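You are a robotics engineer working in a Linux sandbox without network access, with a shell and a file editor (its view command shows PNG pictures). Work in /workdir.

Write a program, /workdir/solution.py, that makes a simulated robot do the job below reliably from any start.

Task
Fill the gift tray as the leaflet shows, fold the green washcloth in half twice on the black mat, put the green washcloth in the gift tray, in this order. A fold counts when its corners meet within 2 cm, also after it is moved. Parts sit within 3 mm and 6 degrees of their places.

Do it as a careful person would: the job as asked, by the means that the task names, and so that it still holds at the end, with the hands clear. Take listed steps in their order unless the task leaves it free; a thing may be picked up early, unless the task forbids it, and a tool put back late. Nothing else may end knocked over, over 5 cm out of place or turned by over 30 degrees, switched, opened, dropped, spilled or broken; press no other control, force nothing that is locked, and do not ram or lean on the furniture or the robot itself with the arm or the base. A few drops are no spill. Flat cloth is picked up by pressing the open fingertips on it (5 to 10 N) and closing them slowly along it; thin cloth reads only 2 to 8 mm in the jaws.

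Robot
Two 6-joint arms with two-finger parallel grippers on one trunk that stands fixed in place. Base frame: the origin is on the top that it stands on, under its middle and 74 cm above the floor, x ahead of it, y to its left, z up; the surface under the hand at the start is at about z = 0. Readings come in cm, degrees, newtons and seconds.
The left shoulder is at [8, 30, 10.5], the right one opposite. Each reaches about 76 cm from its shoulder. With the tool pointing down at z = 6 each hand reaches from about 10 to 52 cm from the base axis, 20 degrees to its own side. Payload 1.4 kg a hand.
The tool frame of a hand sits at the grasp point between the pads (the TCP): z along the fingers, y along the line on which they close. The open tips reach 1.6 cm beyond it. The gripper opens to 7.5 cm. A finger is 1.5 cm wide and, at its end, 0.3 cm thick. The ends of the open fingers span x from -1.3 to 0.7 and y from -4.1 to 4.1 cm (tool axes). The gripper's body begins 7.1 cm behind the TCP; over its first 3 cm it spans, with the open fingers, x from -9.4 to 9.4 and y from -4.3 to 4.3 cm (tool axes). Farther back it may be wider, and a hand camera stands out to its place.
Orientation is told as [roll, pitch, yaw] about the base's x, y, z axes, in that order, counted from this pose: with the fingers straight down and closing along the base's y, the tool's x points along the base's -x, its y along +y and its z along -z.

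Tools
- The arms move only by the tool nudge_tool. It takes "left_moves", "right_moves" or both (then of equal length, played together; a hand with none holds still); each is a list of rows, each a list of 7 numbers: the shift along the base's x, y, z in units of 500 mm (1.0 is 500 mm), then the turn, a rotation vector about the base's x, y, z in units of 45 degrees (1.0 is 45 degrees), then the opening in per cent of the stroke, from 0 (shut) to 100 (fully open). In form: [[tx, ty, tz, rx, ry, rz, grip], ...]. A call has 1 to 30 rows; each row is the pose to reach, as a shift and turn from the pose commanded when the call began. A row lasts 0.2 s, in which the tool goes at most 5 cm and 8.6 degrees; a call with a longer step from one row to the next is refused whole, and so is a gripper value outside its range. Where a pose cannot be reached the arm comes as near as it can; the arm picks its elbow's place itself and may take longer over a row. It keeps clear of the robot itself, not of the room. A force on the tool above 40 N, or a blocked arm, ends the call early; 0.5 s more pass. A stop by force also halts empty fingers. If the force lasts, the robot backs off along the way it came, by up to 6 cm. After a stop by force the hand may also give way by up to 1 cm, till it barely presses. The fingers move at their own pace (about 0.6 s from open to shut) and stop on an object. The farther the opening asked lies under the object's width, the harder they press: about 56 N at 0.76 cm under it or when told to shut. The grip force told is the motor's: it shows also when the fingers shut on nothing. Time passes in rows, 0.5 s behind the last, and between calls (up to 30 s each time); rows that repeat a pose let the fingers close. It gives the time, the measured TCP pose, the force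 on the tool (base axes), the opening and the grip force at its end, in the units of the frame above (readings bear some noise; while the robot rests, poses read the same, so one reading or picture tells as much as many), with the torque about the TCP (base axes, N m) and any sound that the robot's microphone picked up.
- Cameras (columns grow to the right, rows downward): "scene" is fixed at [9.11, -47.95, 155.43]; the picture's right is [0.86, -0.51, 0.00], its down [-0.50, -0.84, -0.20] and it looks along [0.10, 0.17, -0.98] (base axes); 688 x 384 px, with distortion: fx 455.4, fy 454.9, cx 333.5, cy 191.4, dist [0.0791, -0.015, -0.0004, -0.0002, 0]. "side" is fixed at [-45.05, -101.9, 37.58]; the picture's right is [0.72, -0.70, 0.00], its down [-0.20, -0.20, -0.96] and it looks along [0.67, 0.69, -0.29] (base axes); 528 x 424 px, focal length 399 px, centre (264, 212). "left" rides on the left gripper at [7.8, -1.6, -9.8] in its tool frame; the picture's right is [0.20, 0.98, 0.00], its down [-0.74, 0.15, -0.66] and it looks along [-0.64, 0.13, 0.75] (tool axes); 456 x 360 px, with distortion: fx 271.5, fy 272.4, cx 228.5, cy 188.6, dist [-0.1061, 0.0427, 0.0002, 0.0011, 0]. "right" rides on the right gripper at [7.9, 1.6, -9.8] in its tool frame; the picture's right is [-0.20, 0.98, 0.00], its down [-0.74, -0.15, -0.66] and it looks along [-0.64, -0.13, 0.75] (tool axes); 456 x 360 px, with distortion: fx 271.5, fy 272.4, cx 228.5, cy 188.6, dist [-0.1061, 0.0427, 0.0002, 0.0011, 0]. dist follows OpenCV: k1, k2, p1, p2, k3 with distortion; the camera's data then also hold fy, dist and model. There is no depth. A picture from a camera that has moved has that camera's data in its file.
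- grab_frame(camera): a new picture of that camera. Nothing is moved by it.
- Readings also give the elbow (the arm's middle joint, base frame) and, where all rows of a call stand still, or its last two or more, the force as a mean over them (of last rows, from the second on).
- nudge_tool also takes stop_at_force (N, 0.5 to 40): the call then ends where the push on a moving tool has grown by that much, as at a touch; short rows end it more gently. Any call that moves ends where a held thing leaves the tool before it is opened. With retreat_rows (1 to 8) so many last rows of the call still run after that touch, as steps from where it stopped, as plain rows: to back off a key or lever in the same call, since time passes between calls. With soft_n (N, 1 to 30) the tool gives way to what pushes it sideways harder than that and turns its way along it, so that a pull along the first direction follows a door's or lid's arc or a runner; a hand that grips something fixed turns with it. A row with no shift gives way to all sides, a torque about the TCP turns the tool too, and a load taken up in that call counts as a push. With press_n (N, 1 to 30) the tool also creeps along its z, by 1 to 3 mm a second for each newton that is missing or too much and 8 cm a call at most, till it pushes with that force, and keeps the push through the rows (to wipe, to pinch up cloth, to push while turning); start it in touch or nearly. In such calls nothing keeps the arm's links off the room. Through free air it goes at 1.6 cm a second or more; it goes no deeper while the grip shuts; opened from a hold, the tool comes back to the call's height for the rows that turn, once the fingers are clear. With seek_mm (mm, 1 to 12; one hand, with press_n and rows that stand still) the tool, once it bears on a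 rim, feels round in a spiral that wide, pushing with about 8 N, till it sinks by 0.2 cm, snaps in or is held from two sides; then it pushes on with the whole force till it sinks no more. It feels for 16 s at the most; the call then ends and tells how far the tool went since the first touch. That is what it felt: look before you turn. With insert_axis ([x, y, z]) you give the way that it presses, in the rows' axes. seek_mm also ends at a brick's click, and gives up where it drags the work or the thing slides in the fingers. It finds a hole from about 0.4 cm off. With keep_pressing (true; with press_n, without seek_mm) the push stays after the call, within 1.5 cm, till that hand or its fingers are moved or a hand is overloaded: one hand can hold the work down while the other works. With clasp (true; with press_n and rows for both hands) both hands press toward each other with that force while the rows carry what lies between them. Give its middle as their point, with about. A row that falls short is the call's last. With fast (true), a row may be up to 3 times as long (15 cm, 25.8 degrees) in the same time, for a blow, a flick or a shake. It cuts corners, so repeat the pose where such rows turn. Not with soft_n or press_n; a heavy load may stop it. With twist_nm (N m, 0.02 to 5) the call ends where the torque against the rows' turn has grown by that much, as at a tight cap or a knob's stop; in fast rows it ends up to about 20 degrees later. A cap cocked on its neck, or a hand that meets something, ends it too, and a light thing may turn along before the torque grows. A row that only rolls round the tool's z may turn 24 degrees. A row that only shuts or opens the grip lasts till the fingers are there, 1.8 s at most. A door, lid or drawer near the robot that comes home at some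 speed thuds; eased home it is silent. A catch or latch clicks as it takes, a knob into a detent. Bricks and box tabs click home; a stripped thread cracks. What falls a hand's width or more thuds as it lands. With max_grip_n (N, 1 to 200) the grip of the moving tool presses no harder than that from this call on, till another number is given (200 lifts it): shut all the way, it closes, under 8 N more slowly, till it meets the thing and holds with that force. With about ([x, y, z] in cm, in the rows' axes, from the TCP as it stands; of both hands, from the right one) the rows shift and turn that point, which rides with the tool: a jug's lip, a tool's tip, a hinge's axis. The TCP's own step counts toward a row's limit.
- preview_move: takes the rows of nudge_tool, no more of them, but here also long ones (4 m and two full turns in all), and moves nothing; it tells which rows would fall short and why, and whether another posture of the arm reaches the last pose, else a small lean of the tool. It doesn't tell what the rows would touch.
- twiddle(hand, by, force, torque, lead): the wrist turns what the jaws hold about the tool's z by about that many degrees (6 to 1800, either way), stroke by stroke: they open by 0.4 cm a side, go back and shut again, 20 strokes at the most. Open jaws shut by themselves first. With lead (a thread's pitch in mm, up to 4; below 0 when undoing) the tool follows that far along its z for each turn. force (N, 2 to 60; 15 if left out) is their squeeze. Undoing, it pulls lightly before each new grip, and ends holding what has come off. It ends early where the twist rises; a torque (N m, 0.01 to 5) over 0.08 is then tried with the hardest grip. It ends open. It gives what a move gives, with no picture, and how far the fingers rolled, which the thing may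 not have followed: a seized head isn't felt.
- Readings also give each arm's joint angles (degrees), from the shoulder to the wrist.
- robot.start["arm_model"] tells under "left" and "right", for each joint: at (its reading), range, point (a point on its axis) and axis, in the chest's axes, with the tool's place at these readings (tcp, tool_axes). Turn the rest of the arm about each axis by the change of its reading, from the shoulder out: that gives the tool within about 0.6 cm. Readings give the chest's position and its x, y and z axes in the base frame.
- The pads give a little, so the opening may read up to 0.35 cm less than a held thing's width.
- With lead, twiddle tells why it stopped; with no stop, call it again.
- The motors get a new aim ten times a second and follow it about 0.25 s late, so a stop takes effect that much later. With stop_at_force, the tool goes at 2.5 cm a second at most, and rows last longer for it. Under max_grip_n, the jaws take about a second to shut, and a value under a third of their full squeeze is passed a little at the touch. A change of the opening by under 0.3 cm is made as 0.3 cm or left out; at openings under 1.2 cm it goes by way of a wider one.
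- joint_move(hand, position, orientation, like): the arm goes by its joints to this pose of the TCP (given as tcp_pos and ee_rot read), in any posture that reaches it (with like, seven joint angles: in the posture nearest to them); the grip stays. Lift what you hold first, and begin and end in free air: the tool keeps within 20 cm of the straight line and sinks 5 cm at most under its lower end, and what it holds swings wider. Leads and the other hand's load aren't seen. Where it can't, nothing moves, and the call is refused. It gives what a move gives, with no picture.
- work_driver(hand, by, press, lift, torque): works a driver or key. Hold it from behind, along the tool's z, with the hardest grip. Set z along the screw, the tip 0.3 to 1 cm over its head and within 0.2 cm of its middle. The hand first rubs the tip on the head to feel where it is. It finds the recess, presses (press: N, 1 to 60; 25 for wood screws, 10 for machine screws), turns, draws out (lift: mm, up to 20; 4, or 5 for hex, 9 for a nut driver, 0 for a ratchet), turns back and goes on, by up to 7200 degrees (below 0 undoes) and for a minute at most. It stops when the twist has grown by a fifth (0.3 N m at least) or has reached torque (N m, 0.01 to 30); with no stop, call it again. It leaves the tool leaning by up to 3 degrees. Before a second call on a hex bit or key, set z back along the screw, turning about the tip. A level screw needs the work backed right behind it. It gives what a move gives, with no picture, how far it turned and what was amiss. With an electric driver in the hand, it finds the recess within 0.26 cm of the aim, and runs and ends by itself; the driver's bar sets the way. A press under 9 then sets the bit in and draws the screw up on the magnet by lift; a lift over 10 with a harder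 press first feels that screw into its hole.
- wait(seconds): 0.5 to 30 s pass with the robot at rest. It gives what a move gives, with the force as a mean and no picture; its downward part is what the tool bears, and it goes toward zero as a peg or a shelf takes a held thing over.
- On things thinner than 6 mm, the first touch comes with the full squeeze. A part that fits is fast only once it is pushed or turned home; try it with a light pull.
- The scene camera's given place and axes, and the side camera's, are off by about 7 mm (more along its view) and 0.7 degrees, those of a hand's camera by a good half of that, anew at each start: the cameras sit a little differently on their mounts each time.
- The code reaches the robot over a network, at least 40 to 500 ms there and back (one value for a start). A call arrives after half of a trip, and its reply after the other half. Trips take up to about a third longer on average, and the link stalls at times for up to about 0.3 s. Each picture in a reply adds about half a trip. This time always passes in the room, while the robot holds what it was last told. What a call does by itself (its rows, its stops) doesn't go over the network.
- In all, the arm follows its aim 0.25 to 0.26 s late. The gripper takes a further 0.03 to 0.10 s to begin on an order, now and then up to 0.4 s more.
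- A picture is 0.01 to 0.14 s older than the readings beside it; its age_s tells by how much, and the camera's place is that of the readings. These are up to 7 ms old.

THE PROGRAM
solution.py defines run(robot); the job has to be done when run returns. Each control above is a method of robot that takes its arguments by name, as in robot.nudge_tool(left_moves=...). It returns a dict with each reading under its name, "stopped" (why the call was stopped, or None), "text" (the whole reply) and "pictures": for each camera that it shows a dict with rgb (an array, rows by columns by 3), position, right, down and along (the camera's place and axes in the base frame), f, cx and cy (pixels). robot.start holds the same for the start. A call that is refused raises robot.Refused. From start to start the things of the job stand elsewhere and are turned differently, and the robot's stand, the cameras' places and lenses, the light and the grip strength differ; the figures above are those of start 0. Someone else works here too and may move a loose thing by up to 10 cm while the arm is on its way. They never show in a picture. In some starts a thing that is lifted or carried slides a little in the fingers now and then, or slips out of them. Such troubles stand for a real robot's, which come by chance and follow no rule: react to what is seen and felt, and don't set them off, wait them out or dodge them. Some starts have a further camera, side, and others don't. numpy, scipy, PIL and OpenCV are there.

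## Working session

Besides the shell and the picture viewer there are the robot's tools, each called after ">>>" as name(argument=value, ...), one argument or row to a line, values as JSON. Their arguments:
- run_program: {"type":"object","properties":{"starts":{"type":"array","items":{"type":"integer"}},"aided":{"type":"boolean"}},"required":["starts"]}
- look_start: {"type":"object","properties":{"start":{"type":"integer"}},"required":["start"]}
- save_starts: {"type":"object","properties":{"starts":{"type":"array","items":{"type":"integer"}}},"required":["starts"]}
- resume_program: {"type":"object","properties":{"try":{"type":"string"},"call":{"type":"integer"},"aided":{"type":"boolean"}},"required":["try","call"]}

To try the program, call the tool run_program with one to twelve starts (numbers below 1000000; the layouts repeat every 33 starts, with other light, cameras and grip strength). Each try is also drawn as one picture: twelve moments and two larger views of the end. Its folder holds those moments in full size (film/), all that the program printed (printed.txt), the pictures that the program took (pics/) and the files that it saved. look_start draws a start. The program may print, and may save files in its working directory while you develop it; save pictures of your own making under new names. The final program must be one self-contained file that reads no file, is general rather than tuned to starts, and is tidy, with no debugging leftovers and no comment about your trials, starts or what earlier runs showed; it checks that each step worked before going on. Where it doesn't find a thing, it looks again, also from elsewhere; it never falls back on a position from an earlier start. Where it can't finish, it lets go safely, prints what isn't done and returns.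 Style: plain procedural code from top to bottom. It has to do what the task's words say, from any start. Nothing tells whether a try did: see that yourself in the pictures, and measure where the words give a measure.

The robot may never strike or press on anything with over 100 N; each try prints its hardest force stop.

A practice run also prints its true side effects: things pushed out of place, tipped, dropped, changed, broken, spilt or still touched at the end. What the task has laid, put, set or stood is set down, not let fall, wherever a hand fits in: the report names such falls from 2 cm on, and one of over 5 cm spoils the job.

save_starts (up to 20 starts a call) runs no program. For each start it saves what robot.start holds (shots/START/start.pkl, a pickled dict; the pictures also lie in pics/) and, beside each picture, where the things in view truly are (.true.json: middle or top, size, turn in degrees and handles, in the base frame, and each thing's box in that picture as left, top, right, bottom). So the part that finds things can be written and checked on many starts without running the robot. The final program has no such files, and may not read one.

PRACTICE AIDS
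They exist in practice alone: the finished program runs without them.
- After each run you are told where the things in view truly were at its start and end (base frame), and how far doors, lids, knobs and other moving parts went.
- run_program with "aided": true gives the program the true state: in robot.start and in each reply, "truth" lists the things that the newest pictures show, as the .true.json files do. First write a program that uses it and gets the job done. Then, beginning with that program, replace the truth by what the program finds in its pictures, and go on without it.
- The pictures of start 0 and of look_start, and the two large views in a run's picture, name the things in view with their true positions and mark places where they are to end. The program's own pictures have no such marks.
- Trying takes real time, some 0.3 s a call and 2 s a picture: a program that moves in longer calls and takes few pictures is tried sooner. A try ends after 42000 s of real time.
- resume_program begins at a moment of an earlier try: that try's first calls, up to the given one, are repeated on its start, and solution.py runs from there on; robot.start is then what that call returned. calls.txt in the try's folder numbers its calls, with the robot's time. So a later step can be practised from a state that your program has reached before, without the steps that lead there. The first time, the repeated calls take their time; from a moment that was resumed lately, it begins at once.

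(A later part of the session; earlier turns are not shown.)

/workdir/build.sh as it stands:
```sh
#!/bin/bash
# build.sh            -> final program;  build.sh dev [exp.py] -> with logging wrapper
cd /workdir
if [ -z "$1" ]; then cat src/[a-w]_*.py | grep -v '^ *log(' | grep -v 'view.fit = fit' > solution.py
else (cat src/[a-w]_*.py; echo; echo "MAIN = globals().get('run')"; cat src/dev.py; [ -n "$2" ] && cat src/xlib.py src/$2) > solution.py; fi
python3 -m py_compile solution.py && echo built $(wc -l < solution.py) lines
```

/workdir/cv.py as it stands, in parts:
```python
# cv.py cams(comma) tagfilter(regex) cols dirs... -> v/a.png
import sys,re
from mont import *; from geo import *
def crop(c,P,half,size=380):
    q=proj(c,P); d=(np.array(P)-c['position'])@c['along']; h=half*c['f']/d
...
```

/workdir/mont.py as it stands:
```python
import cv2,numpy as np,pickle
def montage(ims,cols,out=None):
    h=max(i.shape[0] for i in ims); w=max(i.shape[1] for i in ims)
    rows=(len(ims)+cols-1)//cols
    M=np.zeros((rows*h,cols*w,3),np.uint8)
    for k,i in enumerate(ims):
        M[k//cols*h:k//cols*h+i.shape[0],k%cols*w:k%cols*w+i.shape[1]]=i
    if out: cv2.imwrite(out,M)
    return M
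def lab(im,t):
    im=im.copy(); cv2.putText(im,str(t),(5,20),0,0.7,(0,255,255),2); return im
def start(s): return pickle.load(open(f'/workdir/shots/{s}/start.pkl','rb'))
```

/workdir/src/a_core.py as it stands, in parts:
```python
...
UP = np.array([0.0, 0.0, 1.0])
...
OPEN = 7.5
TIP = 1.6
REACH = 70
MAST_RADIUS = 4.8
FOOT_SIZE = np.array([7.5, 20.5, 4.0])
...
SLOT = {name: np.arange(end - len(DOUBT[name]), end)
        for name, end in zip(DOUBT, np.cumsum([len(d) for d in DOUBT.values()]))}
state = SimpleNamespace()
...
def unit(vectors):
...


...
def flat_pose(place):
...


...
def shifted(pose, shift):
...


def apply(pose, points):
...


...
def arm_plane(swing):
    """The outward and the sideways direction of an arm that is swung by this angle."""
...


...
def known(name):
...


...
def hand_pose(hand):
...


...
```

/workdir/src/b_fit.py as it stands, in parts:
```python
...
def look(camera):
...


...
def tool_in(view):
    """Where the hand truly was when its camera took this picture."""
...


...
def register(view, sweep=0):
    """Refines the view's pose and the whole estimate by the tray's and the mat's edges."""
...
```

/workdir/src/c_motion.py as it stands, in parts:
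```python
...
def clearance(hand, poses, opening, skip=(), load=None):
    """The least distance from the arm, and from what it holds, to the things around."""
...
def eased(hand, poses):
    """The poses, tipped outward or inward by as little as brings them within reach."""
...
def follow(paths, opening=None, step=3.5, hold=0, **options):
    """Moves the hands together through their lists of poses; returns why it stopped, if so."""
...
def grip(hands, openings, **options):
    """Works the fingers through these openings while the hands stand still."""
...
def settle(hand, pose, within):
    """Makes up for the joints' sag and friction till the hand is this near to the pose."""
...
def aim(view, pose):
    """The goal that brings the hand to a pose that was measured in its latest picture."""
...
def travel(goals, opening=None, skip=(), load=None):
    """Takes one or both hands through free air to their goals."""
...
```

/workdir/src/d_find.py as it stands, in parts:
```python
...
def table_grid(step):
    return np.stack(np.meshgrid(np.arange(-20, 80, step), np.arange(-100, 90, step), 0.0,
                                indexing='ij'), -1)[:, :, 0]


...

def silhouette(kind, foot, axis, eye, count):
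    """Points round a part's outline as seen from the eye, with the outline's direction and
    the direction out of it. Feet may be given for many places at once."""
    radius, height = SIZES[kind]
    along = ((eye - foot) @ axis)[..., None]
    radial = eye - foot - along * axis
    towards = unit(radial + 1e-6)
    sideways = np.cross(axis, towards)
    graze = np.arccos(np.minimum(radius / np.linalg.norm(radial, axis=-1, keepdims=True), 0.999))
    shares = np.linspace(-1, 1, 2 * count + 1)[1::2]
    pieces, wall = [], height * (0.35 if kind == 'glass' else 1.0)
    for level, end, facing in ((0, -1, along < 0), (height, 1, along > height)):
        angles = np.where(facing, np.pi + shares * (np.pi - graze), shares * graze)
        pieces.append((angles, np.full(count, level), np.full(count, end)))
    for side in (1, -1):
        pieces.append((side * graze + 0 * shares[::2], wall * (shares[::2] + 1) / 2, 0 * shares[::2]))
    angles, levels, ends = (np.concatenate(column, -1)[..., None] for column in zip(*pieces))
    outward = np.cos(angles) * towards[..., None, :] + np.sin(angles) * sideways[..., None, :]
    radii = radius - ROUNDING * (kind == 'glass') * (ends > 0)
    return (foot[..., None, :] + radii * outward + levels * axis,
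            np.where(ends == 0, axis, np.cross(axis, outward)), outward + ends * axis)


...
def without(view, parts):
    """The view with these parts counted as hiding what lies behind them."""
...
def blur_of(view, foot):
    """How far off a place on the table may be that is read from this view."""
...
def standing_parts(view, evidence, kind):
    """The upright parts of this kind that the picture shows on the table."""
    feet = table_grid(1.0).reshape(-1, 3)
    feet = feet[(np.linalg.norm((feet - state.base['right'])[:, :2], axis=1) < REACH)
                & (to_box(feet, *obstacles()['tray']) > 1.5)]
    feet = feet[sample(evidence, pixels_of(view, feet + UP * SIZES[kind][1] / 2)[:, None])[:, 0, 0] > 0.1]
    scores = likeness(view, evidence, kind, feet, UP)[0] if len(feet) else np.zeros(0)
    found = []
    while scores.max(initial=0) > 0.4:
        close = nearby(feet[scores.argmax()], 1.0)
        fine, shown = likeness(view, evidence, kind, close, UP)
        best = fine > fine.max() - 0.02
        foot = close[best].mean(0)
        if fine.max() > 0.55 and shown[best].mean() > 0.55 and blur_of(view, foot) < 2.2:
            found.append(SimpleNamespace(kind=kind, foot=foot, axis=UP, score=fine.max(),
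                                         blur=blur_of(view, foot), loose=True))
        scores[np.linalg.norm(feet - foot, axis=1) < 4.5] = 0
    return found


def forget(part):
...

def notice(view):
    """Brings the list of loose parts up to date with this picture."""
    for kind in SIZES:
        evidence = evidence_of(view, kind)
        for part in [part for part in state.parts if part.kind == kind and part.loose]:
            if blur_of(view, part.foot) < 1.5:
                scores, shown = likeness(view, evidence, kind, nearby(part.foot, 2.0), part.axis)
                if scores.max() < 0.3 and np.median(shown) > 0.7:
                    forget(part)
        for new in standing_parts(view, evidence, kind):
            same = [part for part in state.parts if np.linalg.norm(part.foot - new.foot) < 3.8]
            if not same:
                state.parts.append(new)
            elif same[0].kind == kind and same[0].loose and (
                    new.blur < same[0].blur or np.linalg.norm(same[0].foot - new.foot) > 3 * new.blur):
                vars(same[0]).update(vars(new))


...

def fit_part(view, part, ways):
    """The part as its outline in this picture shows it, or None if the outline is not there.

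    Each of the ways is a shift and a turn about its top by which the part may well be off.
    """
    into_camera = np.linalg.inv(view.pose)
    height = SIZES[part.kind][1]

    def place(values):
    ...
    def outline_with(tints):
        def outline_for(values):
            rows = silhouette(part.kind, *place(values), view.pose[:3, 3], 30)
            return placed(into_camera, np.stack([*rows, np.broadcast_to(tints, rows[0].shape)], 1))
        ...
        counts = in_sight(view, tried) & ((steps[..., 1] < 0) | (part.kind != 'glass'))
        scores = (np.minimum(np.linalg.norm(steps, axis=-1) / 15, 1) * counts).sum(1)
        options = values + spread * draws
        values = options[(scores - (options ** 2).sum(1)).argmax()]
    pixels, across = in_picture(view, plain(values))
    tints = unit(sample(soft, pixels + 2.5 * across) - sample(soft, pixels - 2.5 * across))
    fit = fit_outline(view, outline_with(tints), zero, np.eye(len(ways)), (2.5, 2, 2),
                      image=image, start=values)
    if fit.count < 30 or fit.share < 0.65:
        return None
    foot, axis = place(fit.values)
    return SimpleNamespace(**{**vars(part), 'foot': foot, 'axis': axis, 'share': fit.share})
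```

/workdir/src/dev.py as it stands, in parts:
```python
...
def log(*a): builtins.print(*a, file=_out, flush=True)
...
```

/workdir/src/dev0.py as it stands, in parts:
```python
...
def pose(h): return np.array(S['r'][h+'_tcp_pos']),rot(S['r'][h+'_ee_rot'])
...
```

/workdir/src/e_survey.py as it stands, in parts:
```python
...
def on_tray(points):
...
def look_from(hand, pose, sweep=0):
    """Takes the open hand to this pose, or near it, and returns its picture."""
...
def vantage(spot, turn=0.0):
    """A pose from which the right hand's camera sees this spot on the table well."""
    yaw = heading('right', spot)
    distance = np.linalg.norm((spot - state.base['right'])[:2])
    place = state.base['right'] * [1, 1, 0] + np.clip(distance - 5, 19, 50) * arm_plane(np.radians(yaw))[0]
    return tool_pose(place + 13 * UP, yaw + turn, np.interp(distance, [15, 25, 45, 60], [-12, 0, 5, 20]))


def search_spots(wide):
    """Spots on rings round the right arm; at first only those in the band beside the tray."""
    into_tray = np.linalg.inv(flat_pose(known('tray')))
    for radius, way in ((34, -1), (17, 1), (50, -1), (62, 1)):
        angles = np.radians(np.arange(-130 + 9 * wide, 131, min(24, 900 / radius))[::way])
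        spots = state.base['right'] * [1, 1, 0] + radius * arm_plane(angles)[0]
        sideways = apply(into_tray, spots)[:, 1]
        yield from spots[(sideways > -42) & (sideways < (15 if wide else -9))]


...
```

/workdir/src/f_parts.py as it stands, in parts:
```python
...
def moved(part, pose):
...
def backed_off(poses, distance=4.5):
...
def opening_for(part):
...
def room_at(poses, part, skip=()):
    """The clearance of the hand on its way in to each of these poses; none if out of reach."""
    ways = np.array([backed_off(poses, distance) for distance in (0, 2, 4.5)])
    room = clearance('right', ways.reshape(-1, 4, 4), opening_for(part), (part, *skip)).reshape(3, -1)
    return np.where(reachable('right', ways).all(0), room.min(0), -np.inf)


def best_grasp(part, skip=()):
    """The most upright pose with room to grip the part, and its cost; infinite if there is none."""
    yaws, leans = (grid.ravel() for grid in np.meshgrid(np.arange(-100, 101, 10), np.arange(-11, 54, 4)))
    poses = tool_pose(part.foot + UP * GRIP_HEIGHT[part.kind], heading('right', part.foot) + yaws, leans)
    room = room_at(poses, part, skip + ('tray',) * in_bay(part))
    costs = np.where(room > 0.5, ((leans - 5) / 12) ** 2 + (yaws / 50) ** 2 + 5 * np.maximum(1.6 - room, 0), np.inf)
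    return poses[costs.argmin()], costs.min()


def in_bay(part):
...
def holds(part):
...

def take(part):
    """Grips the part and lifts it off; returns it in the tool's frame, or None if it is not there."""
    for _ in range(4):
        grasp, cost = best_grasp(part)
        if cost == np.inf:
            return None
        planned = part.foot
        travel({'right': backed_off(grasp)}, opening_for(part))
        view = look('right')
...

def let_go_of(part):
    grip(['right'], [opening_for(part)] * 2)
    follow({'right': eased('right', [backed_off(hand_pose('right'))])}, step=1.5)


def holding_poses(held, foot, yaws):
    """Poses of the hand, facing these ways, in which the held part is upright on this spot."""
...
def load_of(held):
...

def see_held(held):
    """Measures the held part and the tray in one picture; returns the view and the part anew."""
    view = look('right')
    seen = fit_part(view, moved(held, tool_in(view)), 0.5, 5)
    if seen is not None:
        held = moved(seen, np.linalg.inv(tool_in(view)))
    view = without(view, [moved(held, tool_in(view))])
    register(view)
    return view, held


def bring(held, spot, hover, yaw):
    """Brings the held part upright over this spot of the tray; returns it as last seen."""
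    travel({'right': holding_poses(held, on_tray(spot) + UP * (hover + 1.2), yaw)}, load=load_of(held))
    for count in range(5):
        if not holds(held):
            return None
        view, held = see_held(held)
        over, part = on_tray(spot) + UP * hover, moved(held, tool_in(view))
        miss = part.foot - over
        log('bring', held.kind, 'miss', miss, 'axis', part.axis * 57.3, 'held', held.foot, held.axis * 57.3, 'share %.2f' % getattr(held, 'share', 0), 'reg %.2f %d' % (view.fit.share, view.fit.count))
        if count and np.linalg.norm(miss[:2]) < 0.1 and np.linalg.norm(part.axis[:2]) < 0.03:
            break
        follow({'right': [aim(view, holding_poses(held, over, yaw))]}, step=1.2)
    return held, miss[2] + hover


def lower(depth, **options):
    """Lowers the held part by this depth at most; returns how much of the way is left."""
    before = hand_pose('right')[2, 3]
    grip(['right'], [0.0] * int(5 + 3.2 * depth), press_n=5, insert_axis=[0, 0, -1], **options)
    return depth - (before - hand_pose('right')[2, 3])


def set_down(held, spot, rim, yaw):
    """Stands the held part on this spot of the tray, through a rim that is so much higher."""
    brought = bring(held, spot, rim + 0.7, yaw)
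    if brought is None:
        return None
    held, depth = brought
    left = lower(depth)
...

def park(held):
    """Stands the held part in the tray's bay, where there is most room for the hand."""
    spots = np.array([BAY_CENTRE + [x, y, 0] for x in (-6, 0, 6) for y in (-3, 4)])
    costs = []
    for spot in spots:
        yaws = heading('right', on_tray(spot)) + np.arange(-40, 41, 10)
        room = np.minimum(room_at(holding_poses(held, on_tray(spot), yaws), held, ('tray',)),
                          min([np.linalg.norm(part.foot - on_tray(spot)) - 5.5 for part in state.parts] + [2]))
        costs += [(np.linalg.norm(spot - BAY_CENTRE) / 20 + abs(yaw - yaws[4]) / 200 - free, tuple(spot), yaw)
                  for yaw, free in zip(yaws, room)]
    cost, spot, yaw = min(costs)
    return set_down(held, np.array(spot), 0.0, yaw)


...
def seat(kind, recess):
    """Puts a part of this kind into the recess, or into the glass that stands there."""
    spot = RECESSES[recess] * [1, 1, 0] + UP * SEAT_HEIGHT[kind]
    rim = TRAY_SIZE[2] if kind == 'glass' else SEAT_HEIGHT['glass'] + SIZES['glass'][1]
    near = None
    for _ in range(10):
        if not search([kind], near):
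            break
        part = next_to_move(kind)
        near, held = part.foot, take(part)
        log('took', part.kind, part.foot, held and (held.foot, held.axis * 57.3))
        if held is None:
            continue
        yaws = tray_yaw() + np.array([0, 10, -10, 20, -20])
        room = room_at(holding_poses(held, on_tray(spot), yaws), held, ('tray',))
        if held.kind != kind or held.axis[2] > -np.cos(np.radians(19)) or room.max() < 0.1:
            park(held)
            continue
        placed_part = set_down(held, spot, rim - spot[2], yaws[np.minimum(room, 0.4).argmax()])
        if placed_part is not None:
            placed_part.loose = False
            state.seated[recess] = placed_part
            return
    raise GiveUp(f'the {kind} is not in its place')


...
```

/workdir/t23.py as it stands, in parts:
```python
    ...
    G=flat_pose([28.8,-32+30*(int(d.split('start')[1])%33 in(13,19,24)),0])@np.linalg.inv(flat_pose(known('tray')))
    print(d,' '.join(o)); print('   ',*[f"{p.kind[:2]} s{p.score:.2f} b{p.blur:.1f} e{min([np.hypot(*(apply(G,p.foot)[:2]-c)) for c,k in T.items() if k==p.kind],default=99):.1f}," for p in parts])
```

View /workdir/v/a.png

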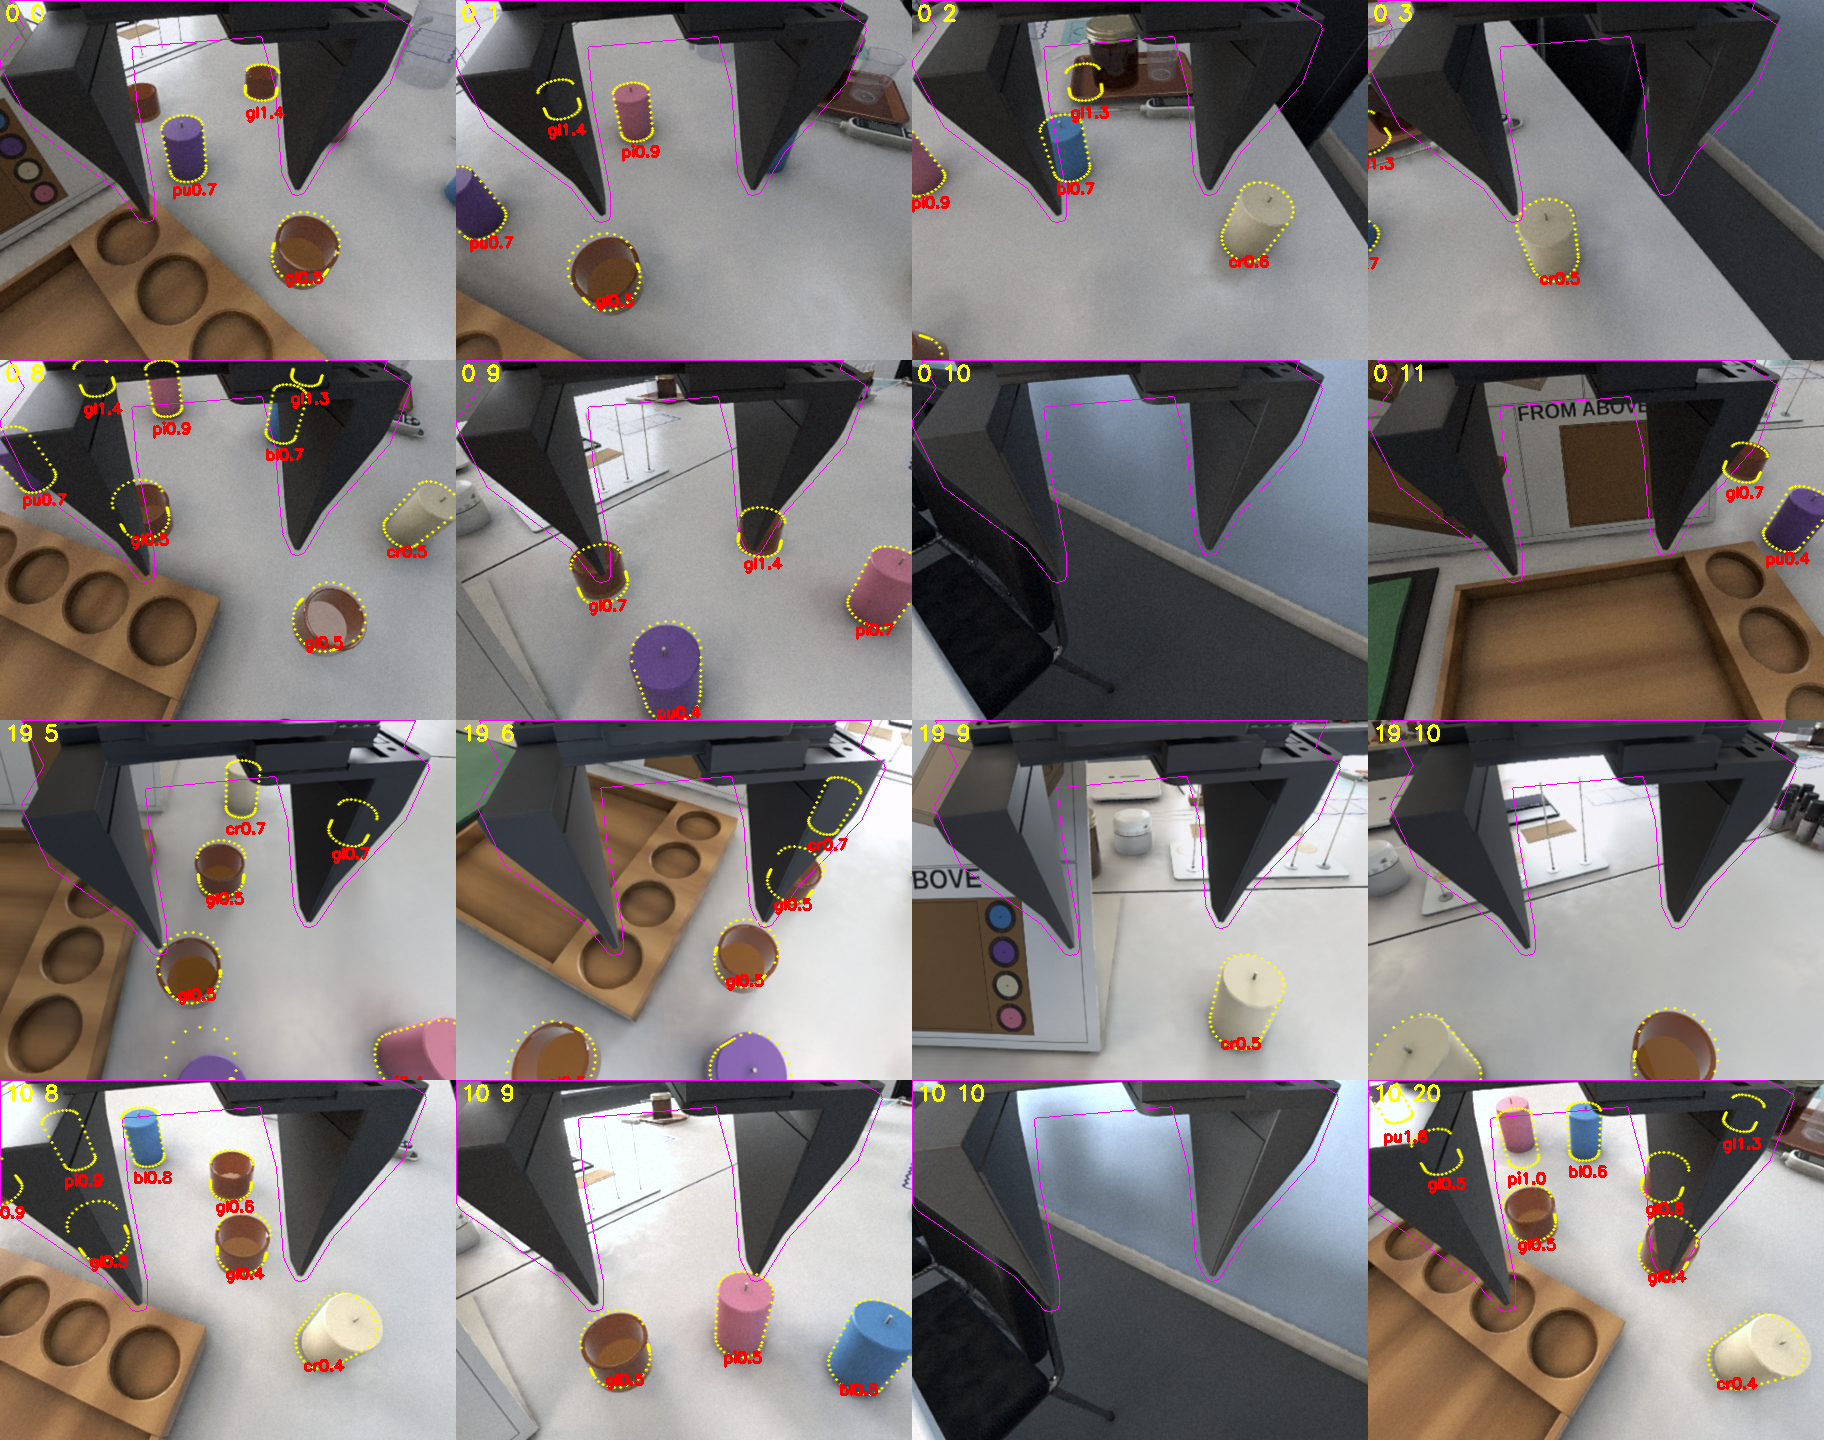

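```bash
cd /workdir && python3 - <<'E'
def sub(f,a,b):
    s=open(f).read(); assert a in s,(f,a); open(f,'w').write(s.replace(a,b))
sub('src/a_core.py','REACH = 70\n','REACH = 68\nTABLE_BACK = -9\n')
sub('src/d_find.py','np.arange(-20, 80, step)','np.arange(TABLE_BACK, 80, step)')
sub('src/d_find.py','''        if fine.max() > 0.55 and shown[best].mean() > 0.55 and blur_of(view, foot) < 2.2:
            found.append(SimpleNamespace(kind=kind, foot=foot, axis=UP, score=fine.max(),
                                         blur=blur_of(view, foot), loose=True))''','''        blur = blur_of(view, foot) * (0.9 / max(min(shown[best].mean(), fine.max(), 0.9), 0.1)) ** 2
        if fine.max() > 0.65 and shown[best].mean() > 0.55 and blur < 2.5:
            found.append(SimpleNamespace(kind=kind, foot=foot, axis=UP, blur=blur, loose=True))''')
sub('src/d_find.py','def silhouette(kind, foot, axis, eye, count):','def silhouette(kind, foot, axis, eye, count, sunk=0.0):')
sub('src/d_find.py','pieces, wall = [], height * (0.35','pieces, wall = [], (height - sunk) * (0.35')
sub('src/d_find.py','((0, -1, along < 0),','((sunk, -1, along < 0),')
sub('src/d_find.py','wall * (shares[::2] + 1) / 2','sunk + wall * (shares[::2] + 1) / 2')
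sub('src/d_find.py','def fit_part(view, part, ways):','def fit_part(view, part, ways, sunk=0.0):')
sub('src/d_find.py','view.pose[:3, 3], 30)','view.pose[:3, 3], 30, sunk)')
sub('src/d_find.py','if fit.count < 30 or fit.share < 0.65:','if fit.count < 30 or fit.share < 0.6:')
sub('src/d_find.py','def notice(view):','''def remember(part):
    """Lists the part in place of whatever was thought to be there."""
    state.parts = [other for other in state.parts if np.linalg.norm(other.foot - part.foot) > 3.8
                   or not other.loose] + [part]


def notice(view):''')
s=open('src/e_survey.py').read(); s=s[:s.index('def search_spots(')]
s+='''def beside_tray(spot, left=-9):
    return spot[0] > TABLE_BACK and -44 < apply(np.linalg.inv(flat_pose(known('tray'))), spot)[1] < left


def ring_spots(first):
    """Spots on rings round the right arm, from this angle on."""
    rings = [radius * arm_plane(np.radians(np.arange(first, 131, min(24, 800 / radius))[::way]))[0]
             for radius, way in ((34, -1), (17, 1), (50, -1), (62, 1))]
    return np.vstack(rings) + state.base['right'] * [1, 1, 0]


def loose_parts(kind):
    return [part for part in state.parts if part.kind == kind and part.loose and part.blur < 1.0]


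def search(kinds, near=None):
    """Looks round till parts of all these kinds have been seen from close by."""
    spots = [spot for spot in ring_spots(-130) if beside_tray(spot)]
    spots += [spot for spot in ring_spots(-121) if beside_tray(spot, 15)]
    if near is not None:
        spots = [near] + sorted(spots, key=lambda spot: np.linalg.norm(spot - near))
    visited = []
    while True:
        missing = [kind for kind in kinds if len(loose_parts(kind)) < kinds.count(kind)]
        hints = [part.foot for part in state.parts if part.kind in missing and part.blur >= 1.0
                 and beside_tray(part.foot, 15) and all(np.linalg.norm(part.foot - spot) > 3 for spot in visited)]
        if not missing or not spots:
            return not missing
        visited.append(hints[0] if hints else spots.pop(0))
        poses = eased('right', [vantage(visited[-1], turn) for turn in (0, 25, -25)])
        free = clearance('right', poses, OPEN) > 1.0
        if free.any():
            notice(look_from('right', poses[free.argmax()]))


'''
open('src/e_survey.py','w').write(s)
sub('src/e_survey.py','np.clip(distance - 5, 19, 50)','np.clip(distance - 4, 19, 53)')
sub('src/e_survey.py','place + 13 * UP, yaw + turn, np.interp(distance, [15, 25, 45, 60], [-12, 0, 5, 20]))','place + 13 * UP, yaw + turn, np.interp(distance, [15, 25, 45, 60], [-12, 0, 5, 25]))')

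s=open('src/f_parts.py').read()
a=s.index('def take('); b=s.index('def let_go_of(')
s=s[:a]+'''def standing_ways(doubt):
    return np.diag([doubt, doubt, 0.3, 0.015, 0.015, 0])[:5]


def close_in(part):
    """Brings the open hand in front of the part; returns its picture, the part and the grasp."""
    for _ in range(4):
        grasp, cost = best_grasp(part)
        if cost == np.inf:
            break
        planned = part.foot
        travel({'right': backed_off(grasp)}, opening_for(part))
        view = look('right')
        register(view)
        seen = fit_part(view, part, standing_ways(0.5 + part.blur))
        notice(view)
        if seen is None:
            forget(part)
            break
        part = seen
        remember(part)
        grasp = shifted(grasp, part.foot - planned)
        log('close_in', part.kind, planned, part.foot - planned, '%.2f' % part.share)
        if np.linalg.norm(part.foot - planned) < 1.8 and room_at(grasp[None], part)[0] > 0.2:
            return view, part, grasp
    return None


def take(part):
    """Grips the part; returns it in the tool's frame, or None if that came to nothing."""
    found = close_in(part)
    if found is None:
        return None
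    view, part, grasp = found
    goal = aim(view, grasp)
    follow({'right': [backed_off(goal, 3.6), backed_off(goal, 3.6), goal]}, step=1.2)
    settle('right', goal, 0.25)
    grip(['right'], [0.0] * 3, max_grip_n=30)
    forget(part)
    if not holds(part):
        let_go_of(part)
        return None
    held = moved(part, np.linalg.inv(grasp @ np.linalg.inv(goal) @ hand_pose('right')))
    held.foot[1], held.axis = 0.0, unit(held.axis * [1, 0, 1])
    return see_held(held)[1]


'''+s[b:]
a=s.index('def see_held('); b=s.index('def park(')
s=s[:a]+'''def see_held(held):
    """Measures the held part and the tray in one picture; returns the view and the part anew."""
    view = look('right')
    tool = tool_in(view)
    for shift, turn in ((0.2, 0.02), (0.6, 0.1)):
        ways = np.diag([shift, 0.03, shift, 0.01, turn, 0])[:5] @ np.kron(np.eye(2), tool[:3, :3].T)
        seen = fit_part(view, moved(held, tool), ways)
        log('  held', seen and (moved(seen, np.linalg.inv(tool)).foot, moved(seen, np.linalg.inv(tool)).axis * 57.3, round(float(seen.share), 2)))
        if seen is not None:
            held = moved(seen, np.linalg.inv(tool))
            break
    view = without(view, [moved(held, tool)])
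    register(view)
    return view, held


def bring(held, spot, hover, yaw):
    """Brings the held part upright over this spot of the tray; returns it and its height there."""
    travel({'right': holding_poses(held, on_tray(spot) + UP * (hover + 1.5), yaw)}, load=load_of(held))
    for count in range(5):
        if not holds(held):
            return None
        view, held = see_held(held)
        over, part = on_tray(spot) + UP * hover, moved(held, tool_in(view))
        miss = part.foot - over
        log('bring', held.kind, 'miss', miss, 'axis', part.axis[:2] * 57.3, 'reg %.2f %d' % (view.fit.share, view.fit.count))
        if count == 4 or count and np.linalg.norm(miss[:2]) < 0.12 and np.linalg.norm(part.axis[:2]) < 0.04:
            return held, hover + miss[2]
        follow({'right': [aim(view, holding_poses(held, over, yaw))]}, step=1.0)


def lower(depth, **options):
    """Lowers the held part till it bears on something; returns how much of the depth is left."""
    before = hand_pose('right')[2, 3]
    grip(['right'], [0.0] * int(6 + 3.2 * depth), press_n=5, insert_axis=[0, 0, -1], **options)
    return depth - (before - hand_pose('right')[2, 3])


def set_down(held, spot, sunk, yaw):
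    """Stands the held part on this spot of the tray, so far below a rim; returns it as it then shows."""
    for attempt in range(4):
        brought = bring(held, spot, sunk + 0.5, yaw)
        if brought is None:
            return None
        held, depth = brought
        left = lower(depth)
        log('lowered', held.kind, 'depth %.2f left %.2f' % (depth, left))
        if left > 0.6 and attempt:
            left = lower(left, seek_mm=4)
            log('sought', 'left %.2f' % left)
        state.doubt[SLOT['tray'], SLOT['tray']] += np.square([0.15, 0.15, 0.007])
        if left < 0.6 or not sunk:
            break
    else:
        return park(held) and None
    let_go_of(held)
    part = SimpleNamespace(**{**vars(held), 'foot': on_tray(spot), 'axis': UP, 'blur': 0.0})
    remember(part)
    view = look('right')
    register(view)
    part.foot = on_tray(spot)
    seen = fit_part(view, part, standing_ways(0.2), sunk)
    log('placed', held.kind, seen and (seen.foot - part.foot, seen.axis[:2] * 57.3, round(float(seen.share), 2)))
    return part


'''+s[b:]
s=s.replace("room = room_at(poses, part, skip + ('tray',) * in_bay(part))","room = room_at(poses, part, skip)")
s=s.replace("opening_for(part), (part, *skip)).reshape(3, -1)","opening_for(part),\n                     (part, *skip) + ('tray',) * in_bay(part)).reshape(3, -1)")
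s=s.replace("        log('took', part.kind, part.foot, held and (held.foot, held.axis * 57.3))\n","        log('took', part.kind, held is not None)\n")
open('src/f_parts.py','w').write(s)
E
sed -i 's/ s{p.score:.2f}//' t23.py; python3 t23.py runs/011_start*; ./build.sh dev
```

```text
runs/011_start0 2 3 4 4 4 4 5 5 5 6 6 6 6 7 7 7 7 7 7 7 7 7 7 7 7 7 7 8
    gl b0.8 e0.7, gl b0.5 e0.4, pu b0.4 e0.4, pi b0.6 e0.5, bl b0.7 e0.5, cr b0.5 e0.5, gl b0.5 e0.5, gl b0.7 e0.8,
runs/011_start1 3 4 5 5 5 5 5 5 5 7
    gl b0.8 e0.9, gl b0.6 e0.6, gl b0.6 e0.9, bl b0.5 e0.4, pu b1.3 e0.6, pi b0.6 e0.3, gl b0.5 e0.9, cr b0.7 e0.3,
runs/011_start10 5 6 6 6 6 6 7 7 7 7 7 7 7 7 7 7 7 7 7 7 7 7 7 7 7 7 7
    gl b0.6 e0.6, gl b0.5 e0.5, gl b0.5 e0.9, gl b0.5 e0.5, pi b0.5 e0.4, bl b0.6 e0.2, cr b0.6 e0.4, pu b1.5 e0.2,
runs/011_start19 3 3 3 4 5 6 7 7 7 7 7 7 7 7 7 7 7 7 7 7 7 7 8
    gl b0.7 e0.2, gl b0.6 e0.4, cr b0.5 e0.4, pi b0.4 e0.1, gl b0.5 e0.6, pu b0.5 e0.1, gl b0.5 e0.4, cr b1.3 e55.6, bl b0.5 e0.2,
built 1335 lines
```

```bash
cd /workdir && sed -i 's/part.loose and part.blur < 1.0\]/part.loose and part.blur < 1.2]/; s/part.blur >= 1.0/part.blur >= 1.2/' src/e_survey.py; for s in 0 1 4 5 8 9; do grep -E "CLOTH (F1|F2|END)" runs/010_start$s/out.txt | cut -c7-135; done; python3 cv.py right 'F2|END' 4 runs/010_start{4,5,8,9}
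```

```text
F1 [[15.0, 15.6, 0.6], [15.8, -12.5, 0.6], [16.0, -12.9, 2.0], [15.2, 14.9, 2.0]] top 2.1 open 0.52 f1 1.6 1.5 all 28.6 outline [
F2 [[16.2, -12.2, 3.2], [15.8, -12.6, 0.6], [15.7, -12.9, 1.2], [15.8, -13.0, 1.8]] top 4.0 open 0.27 f1 1.7 0.7 all 2.7 outline 
END [[20.5, -32.0, 6.9], [21.4, -35.4, 3.5], [21.1, -35.3, 5.3], [21.0, -34.4, 6.6]] top 6.9 open 0.23 f1 2.5 1.8 all 4.9 outline
F1 [[15.2, 15.6, 0.6], [16.1, -12.5, 0.6], [16.6, -12.8, 1.6], [15.4, 15.0, 2.0]] top 2.1 open 0.52 f1 1.5 1.2 all 28.5 outline [
F2 [[16.6, -12.1, 3.3], [16.1, -12.6, 0.6], [16.4, -12.6, 1.2], [16.3, -13.0, 1.7]] top 3.9 open 0.26 f1 1.9 0.7 all 2.8 outline 
END [[20.7, -35.1, 3.3], [21.8, -34.6, 0.9], [21.2, -35.4, 1.3], [21.2, -36.1, 1.8]] top 4.2 open 0.26 f1 1.9 1.1 all 2.7 outline
F1 [[15.1, 15.6, 0.6], [15.8, -12.5, 0.6], [15.5, -12.7, 1.6], [15.2, 15.2, 2.0]] top 2.1 open 0.53 f1 1.5 1.1 all 28.3 outline [
F2 [[15.8, -11.9, 3.3], [15.8, -12.5, 0.6], [15.3, -12.5, 1.2], [15.5, -13.1, 1.7]] top 4.2 open 0.27 f1 2.0 0.8 all 2.8 outline 
END [[20.7, -28.5, 7.1], [21.2, -30.9, 2.5], [20.6, -31.0, 3.6], [20.6, -31.3, 4.9]] top 7.1 open 0.25 f1 3.6 1.3 all 5.2 outline
F1 [[15.1, 15.6, 0.6], [15.8, -12.5, 0.6], [16.2, -12.8, 1.8], [15.4, 14.8, 2.0]] top 2.0 open 0.52 f1 1.6 1.3 all 28.4 outline [
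F2 [[16.2, -12.2, 3.0], [15.8, -12.5, 0.6], [16.0, -12.8, 1.1], [15.9, -12.9, 1.7]] top 4.1 open 0.26 f1 1.5 0.6 all 2.5 outline 
END [[20.7, -34.5, 3.1], [20.8, -34.7, 0.9], [21.2, -35.6, 1.4], [20.9, -35.8, 1.9]] top 4.3 open 0.27 f1 1.8 1.1 all 2.2 outline
F1 [[15.1, 15.6, 0.6], [15.9, -12.5, 0.6], [15.8, -12.7, 1.6], [15.4, 15.0, 1.9]] top 2.0 open 0.52 f1 1.5 1.0 all 28.3 outline [
F2 [[15.8, -12.1, 3.1], [15.9, -12.6, 0.6], [15.7, -12.6, 1.2], [15.7, -13.1, 1.7]] top 3.9 open 0.27 f1 1.7 0.6 all 2.6 outline 
END [[21.2, -35.2, 3.6], [21.2, -34.6, 0.9], [21.2, -35.1, 1.4], [21.2, -35.9, 1.9]] top 4.0 open 0.26 f1 1.8 0.7 all 2.8 outline
F1 [[15.1, 15.6, 0.6], [16.0, -12.6, 0.6], [15.7, -12.6, 1.6], [15.4, 15.1, 2.0]] top 2.0 open 0.53 f1 1.5 1.0 all 28.2 outline [
F2 [[16.2, -11.9, 2.9], [16.0, -12.6, 0.6], [15.6, -12.5, 1.2], [16.0, -13.2, 1.6]] top 4.1 open 0.27 f1 1.8 0.7 all 2.4 outline 
END [[20.6, -33.8, 3.6], [21.4, -34.3, 0.9], [20.7, -35.1, 1.3], [21.2, -35.5, 1.9]] top 4.4 open 0.26 f1 2.5 1.1 all 2.9 outline
```

View /workdir/v/a.png

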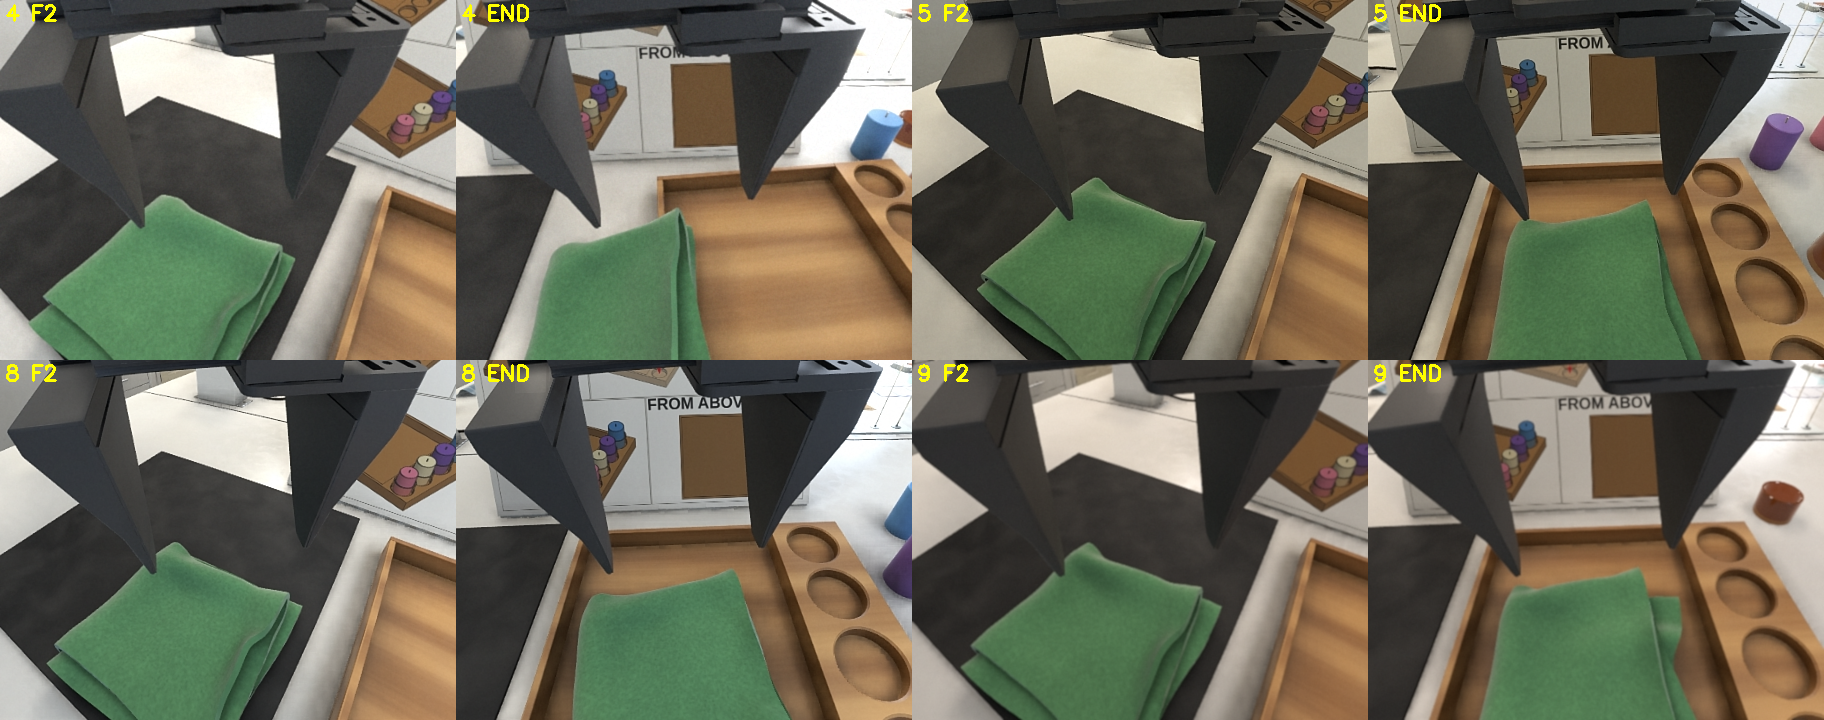

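```bash
cd /workdir && ls && wc -l src/* && cat build.sh && cat src/a_core.py src/b_fit.py
```

```text
__pycache__
all.txt
build.sh
cal.pkl
cal2.pkl
cs.py
cv.py
geo.py
layouts.pkl
mont.py
off.py
pics
rp.py
runs
shots
solution.py
src
start0
t1.py
t10.py
t11.py
t12.py
t13.py
t14.py
t15.py
t16.py
t17.py
t18.py
t19.py
t2.py
t20.py
t21.py
t22.py
t23.py
t24.py
t3.py
t4.py
t5.py
t6.py
t7.py
t8.py
t9.py
up.py
v
    206 src/a_core.py
    314 src/b_fit.py
    198 src/c_motion.py
    213 src/d_find.py
     39 src/dev.py
     62 src/dev0.py
    123 src/e_survey.py
     36 src/exp.py
    231 src/f_parts.py
      0 src/old
      9 src/w_run.py
     30 src/x1.py
     49 src/x2.py
     73 src/x3.py
     71 src/x4.py
     80 src/x5.py
     23 src/xlib.py
   1757 totalwc: src/old: Is a directory
```

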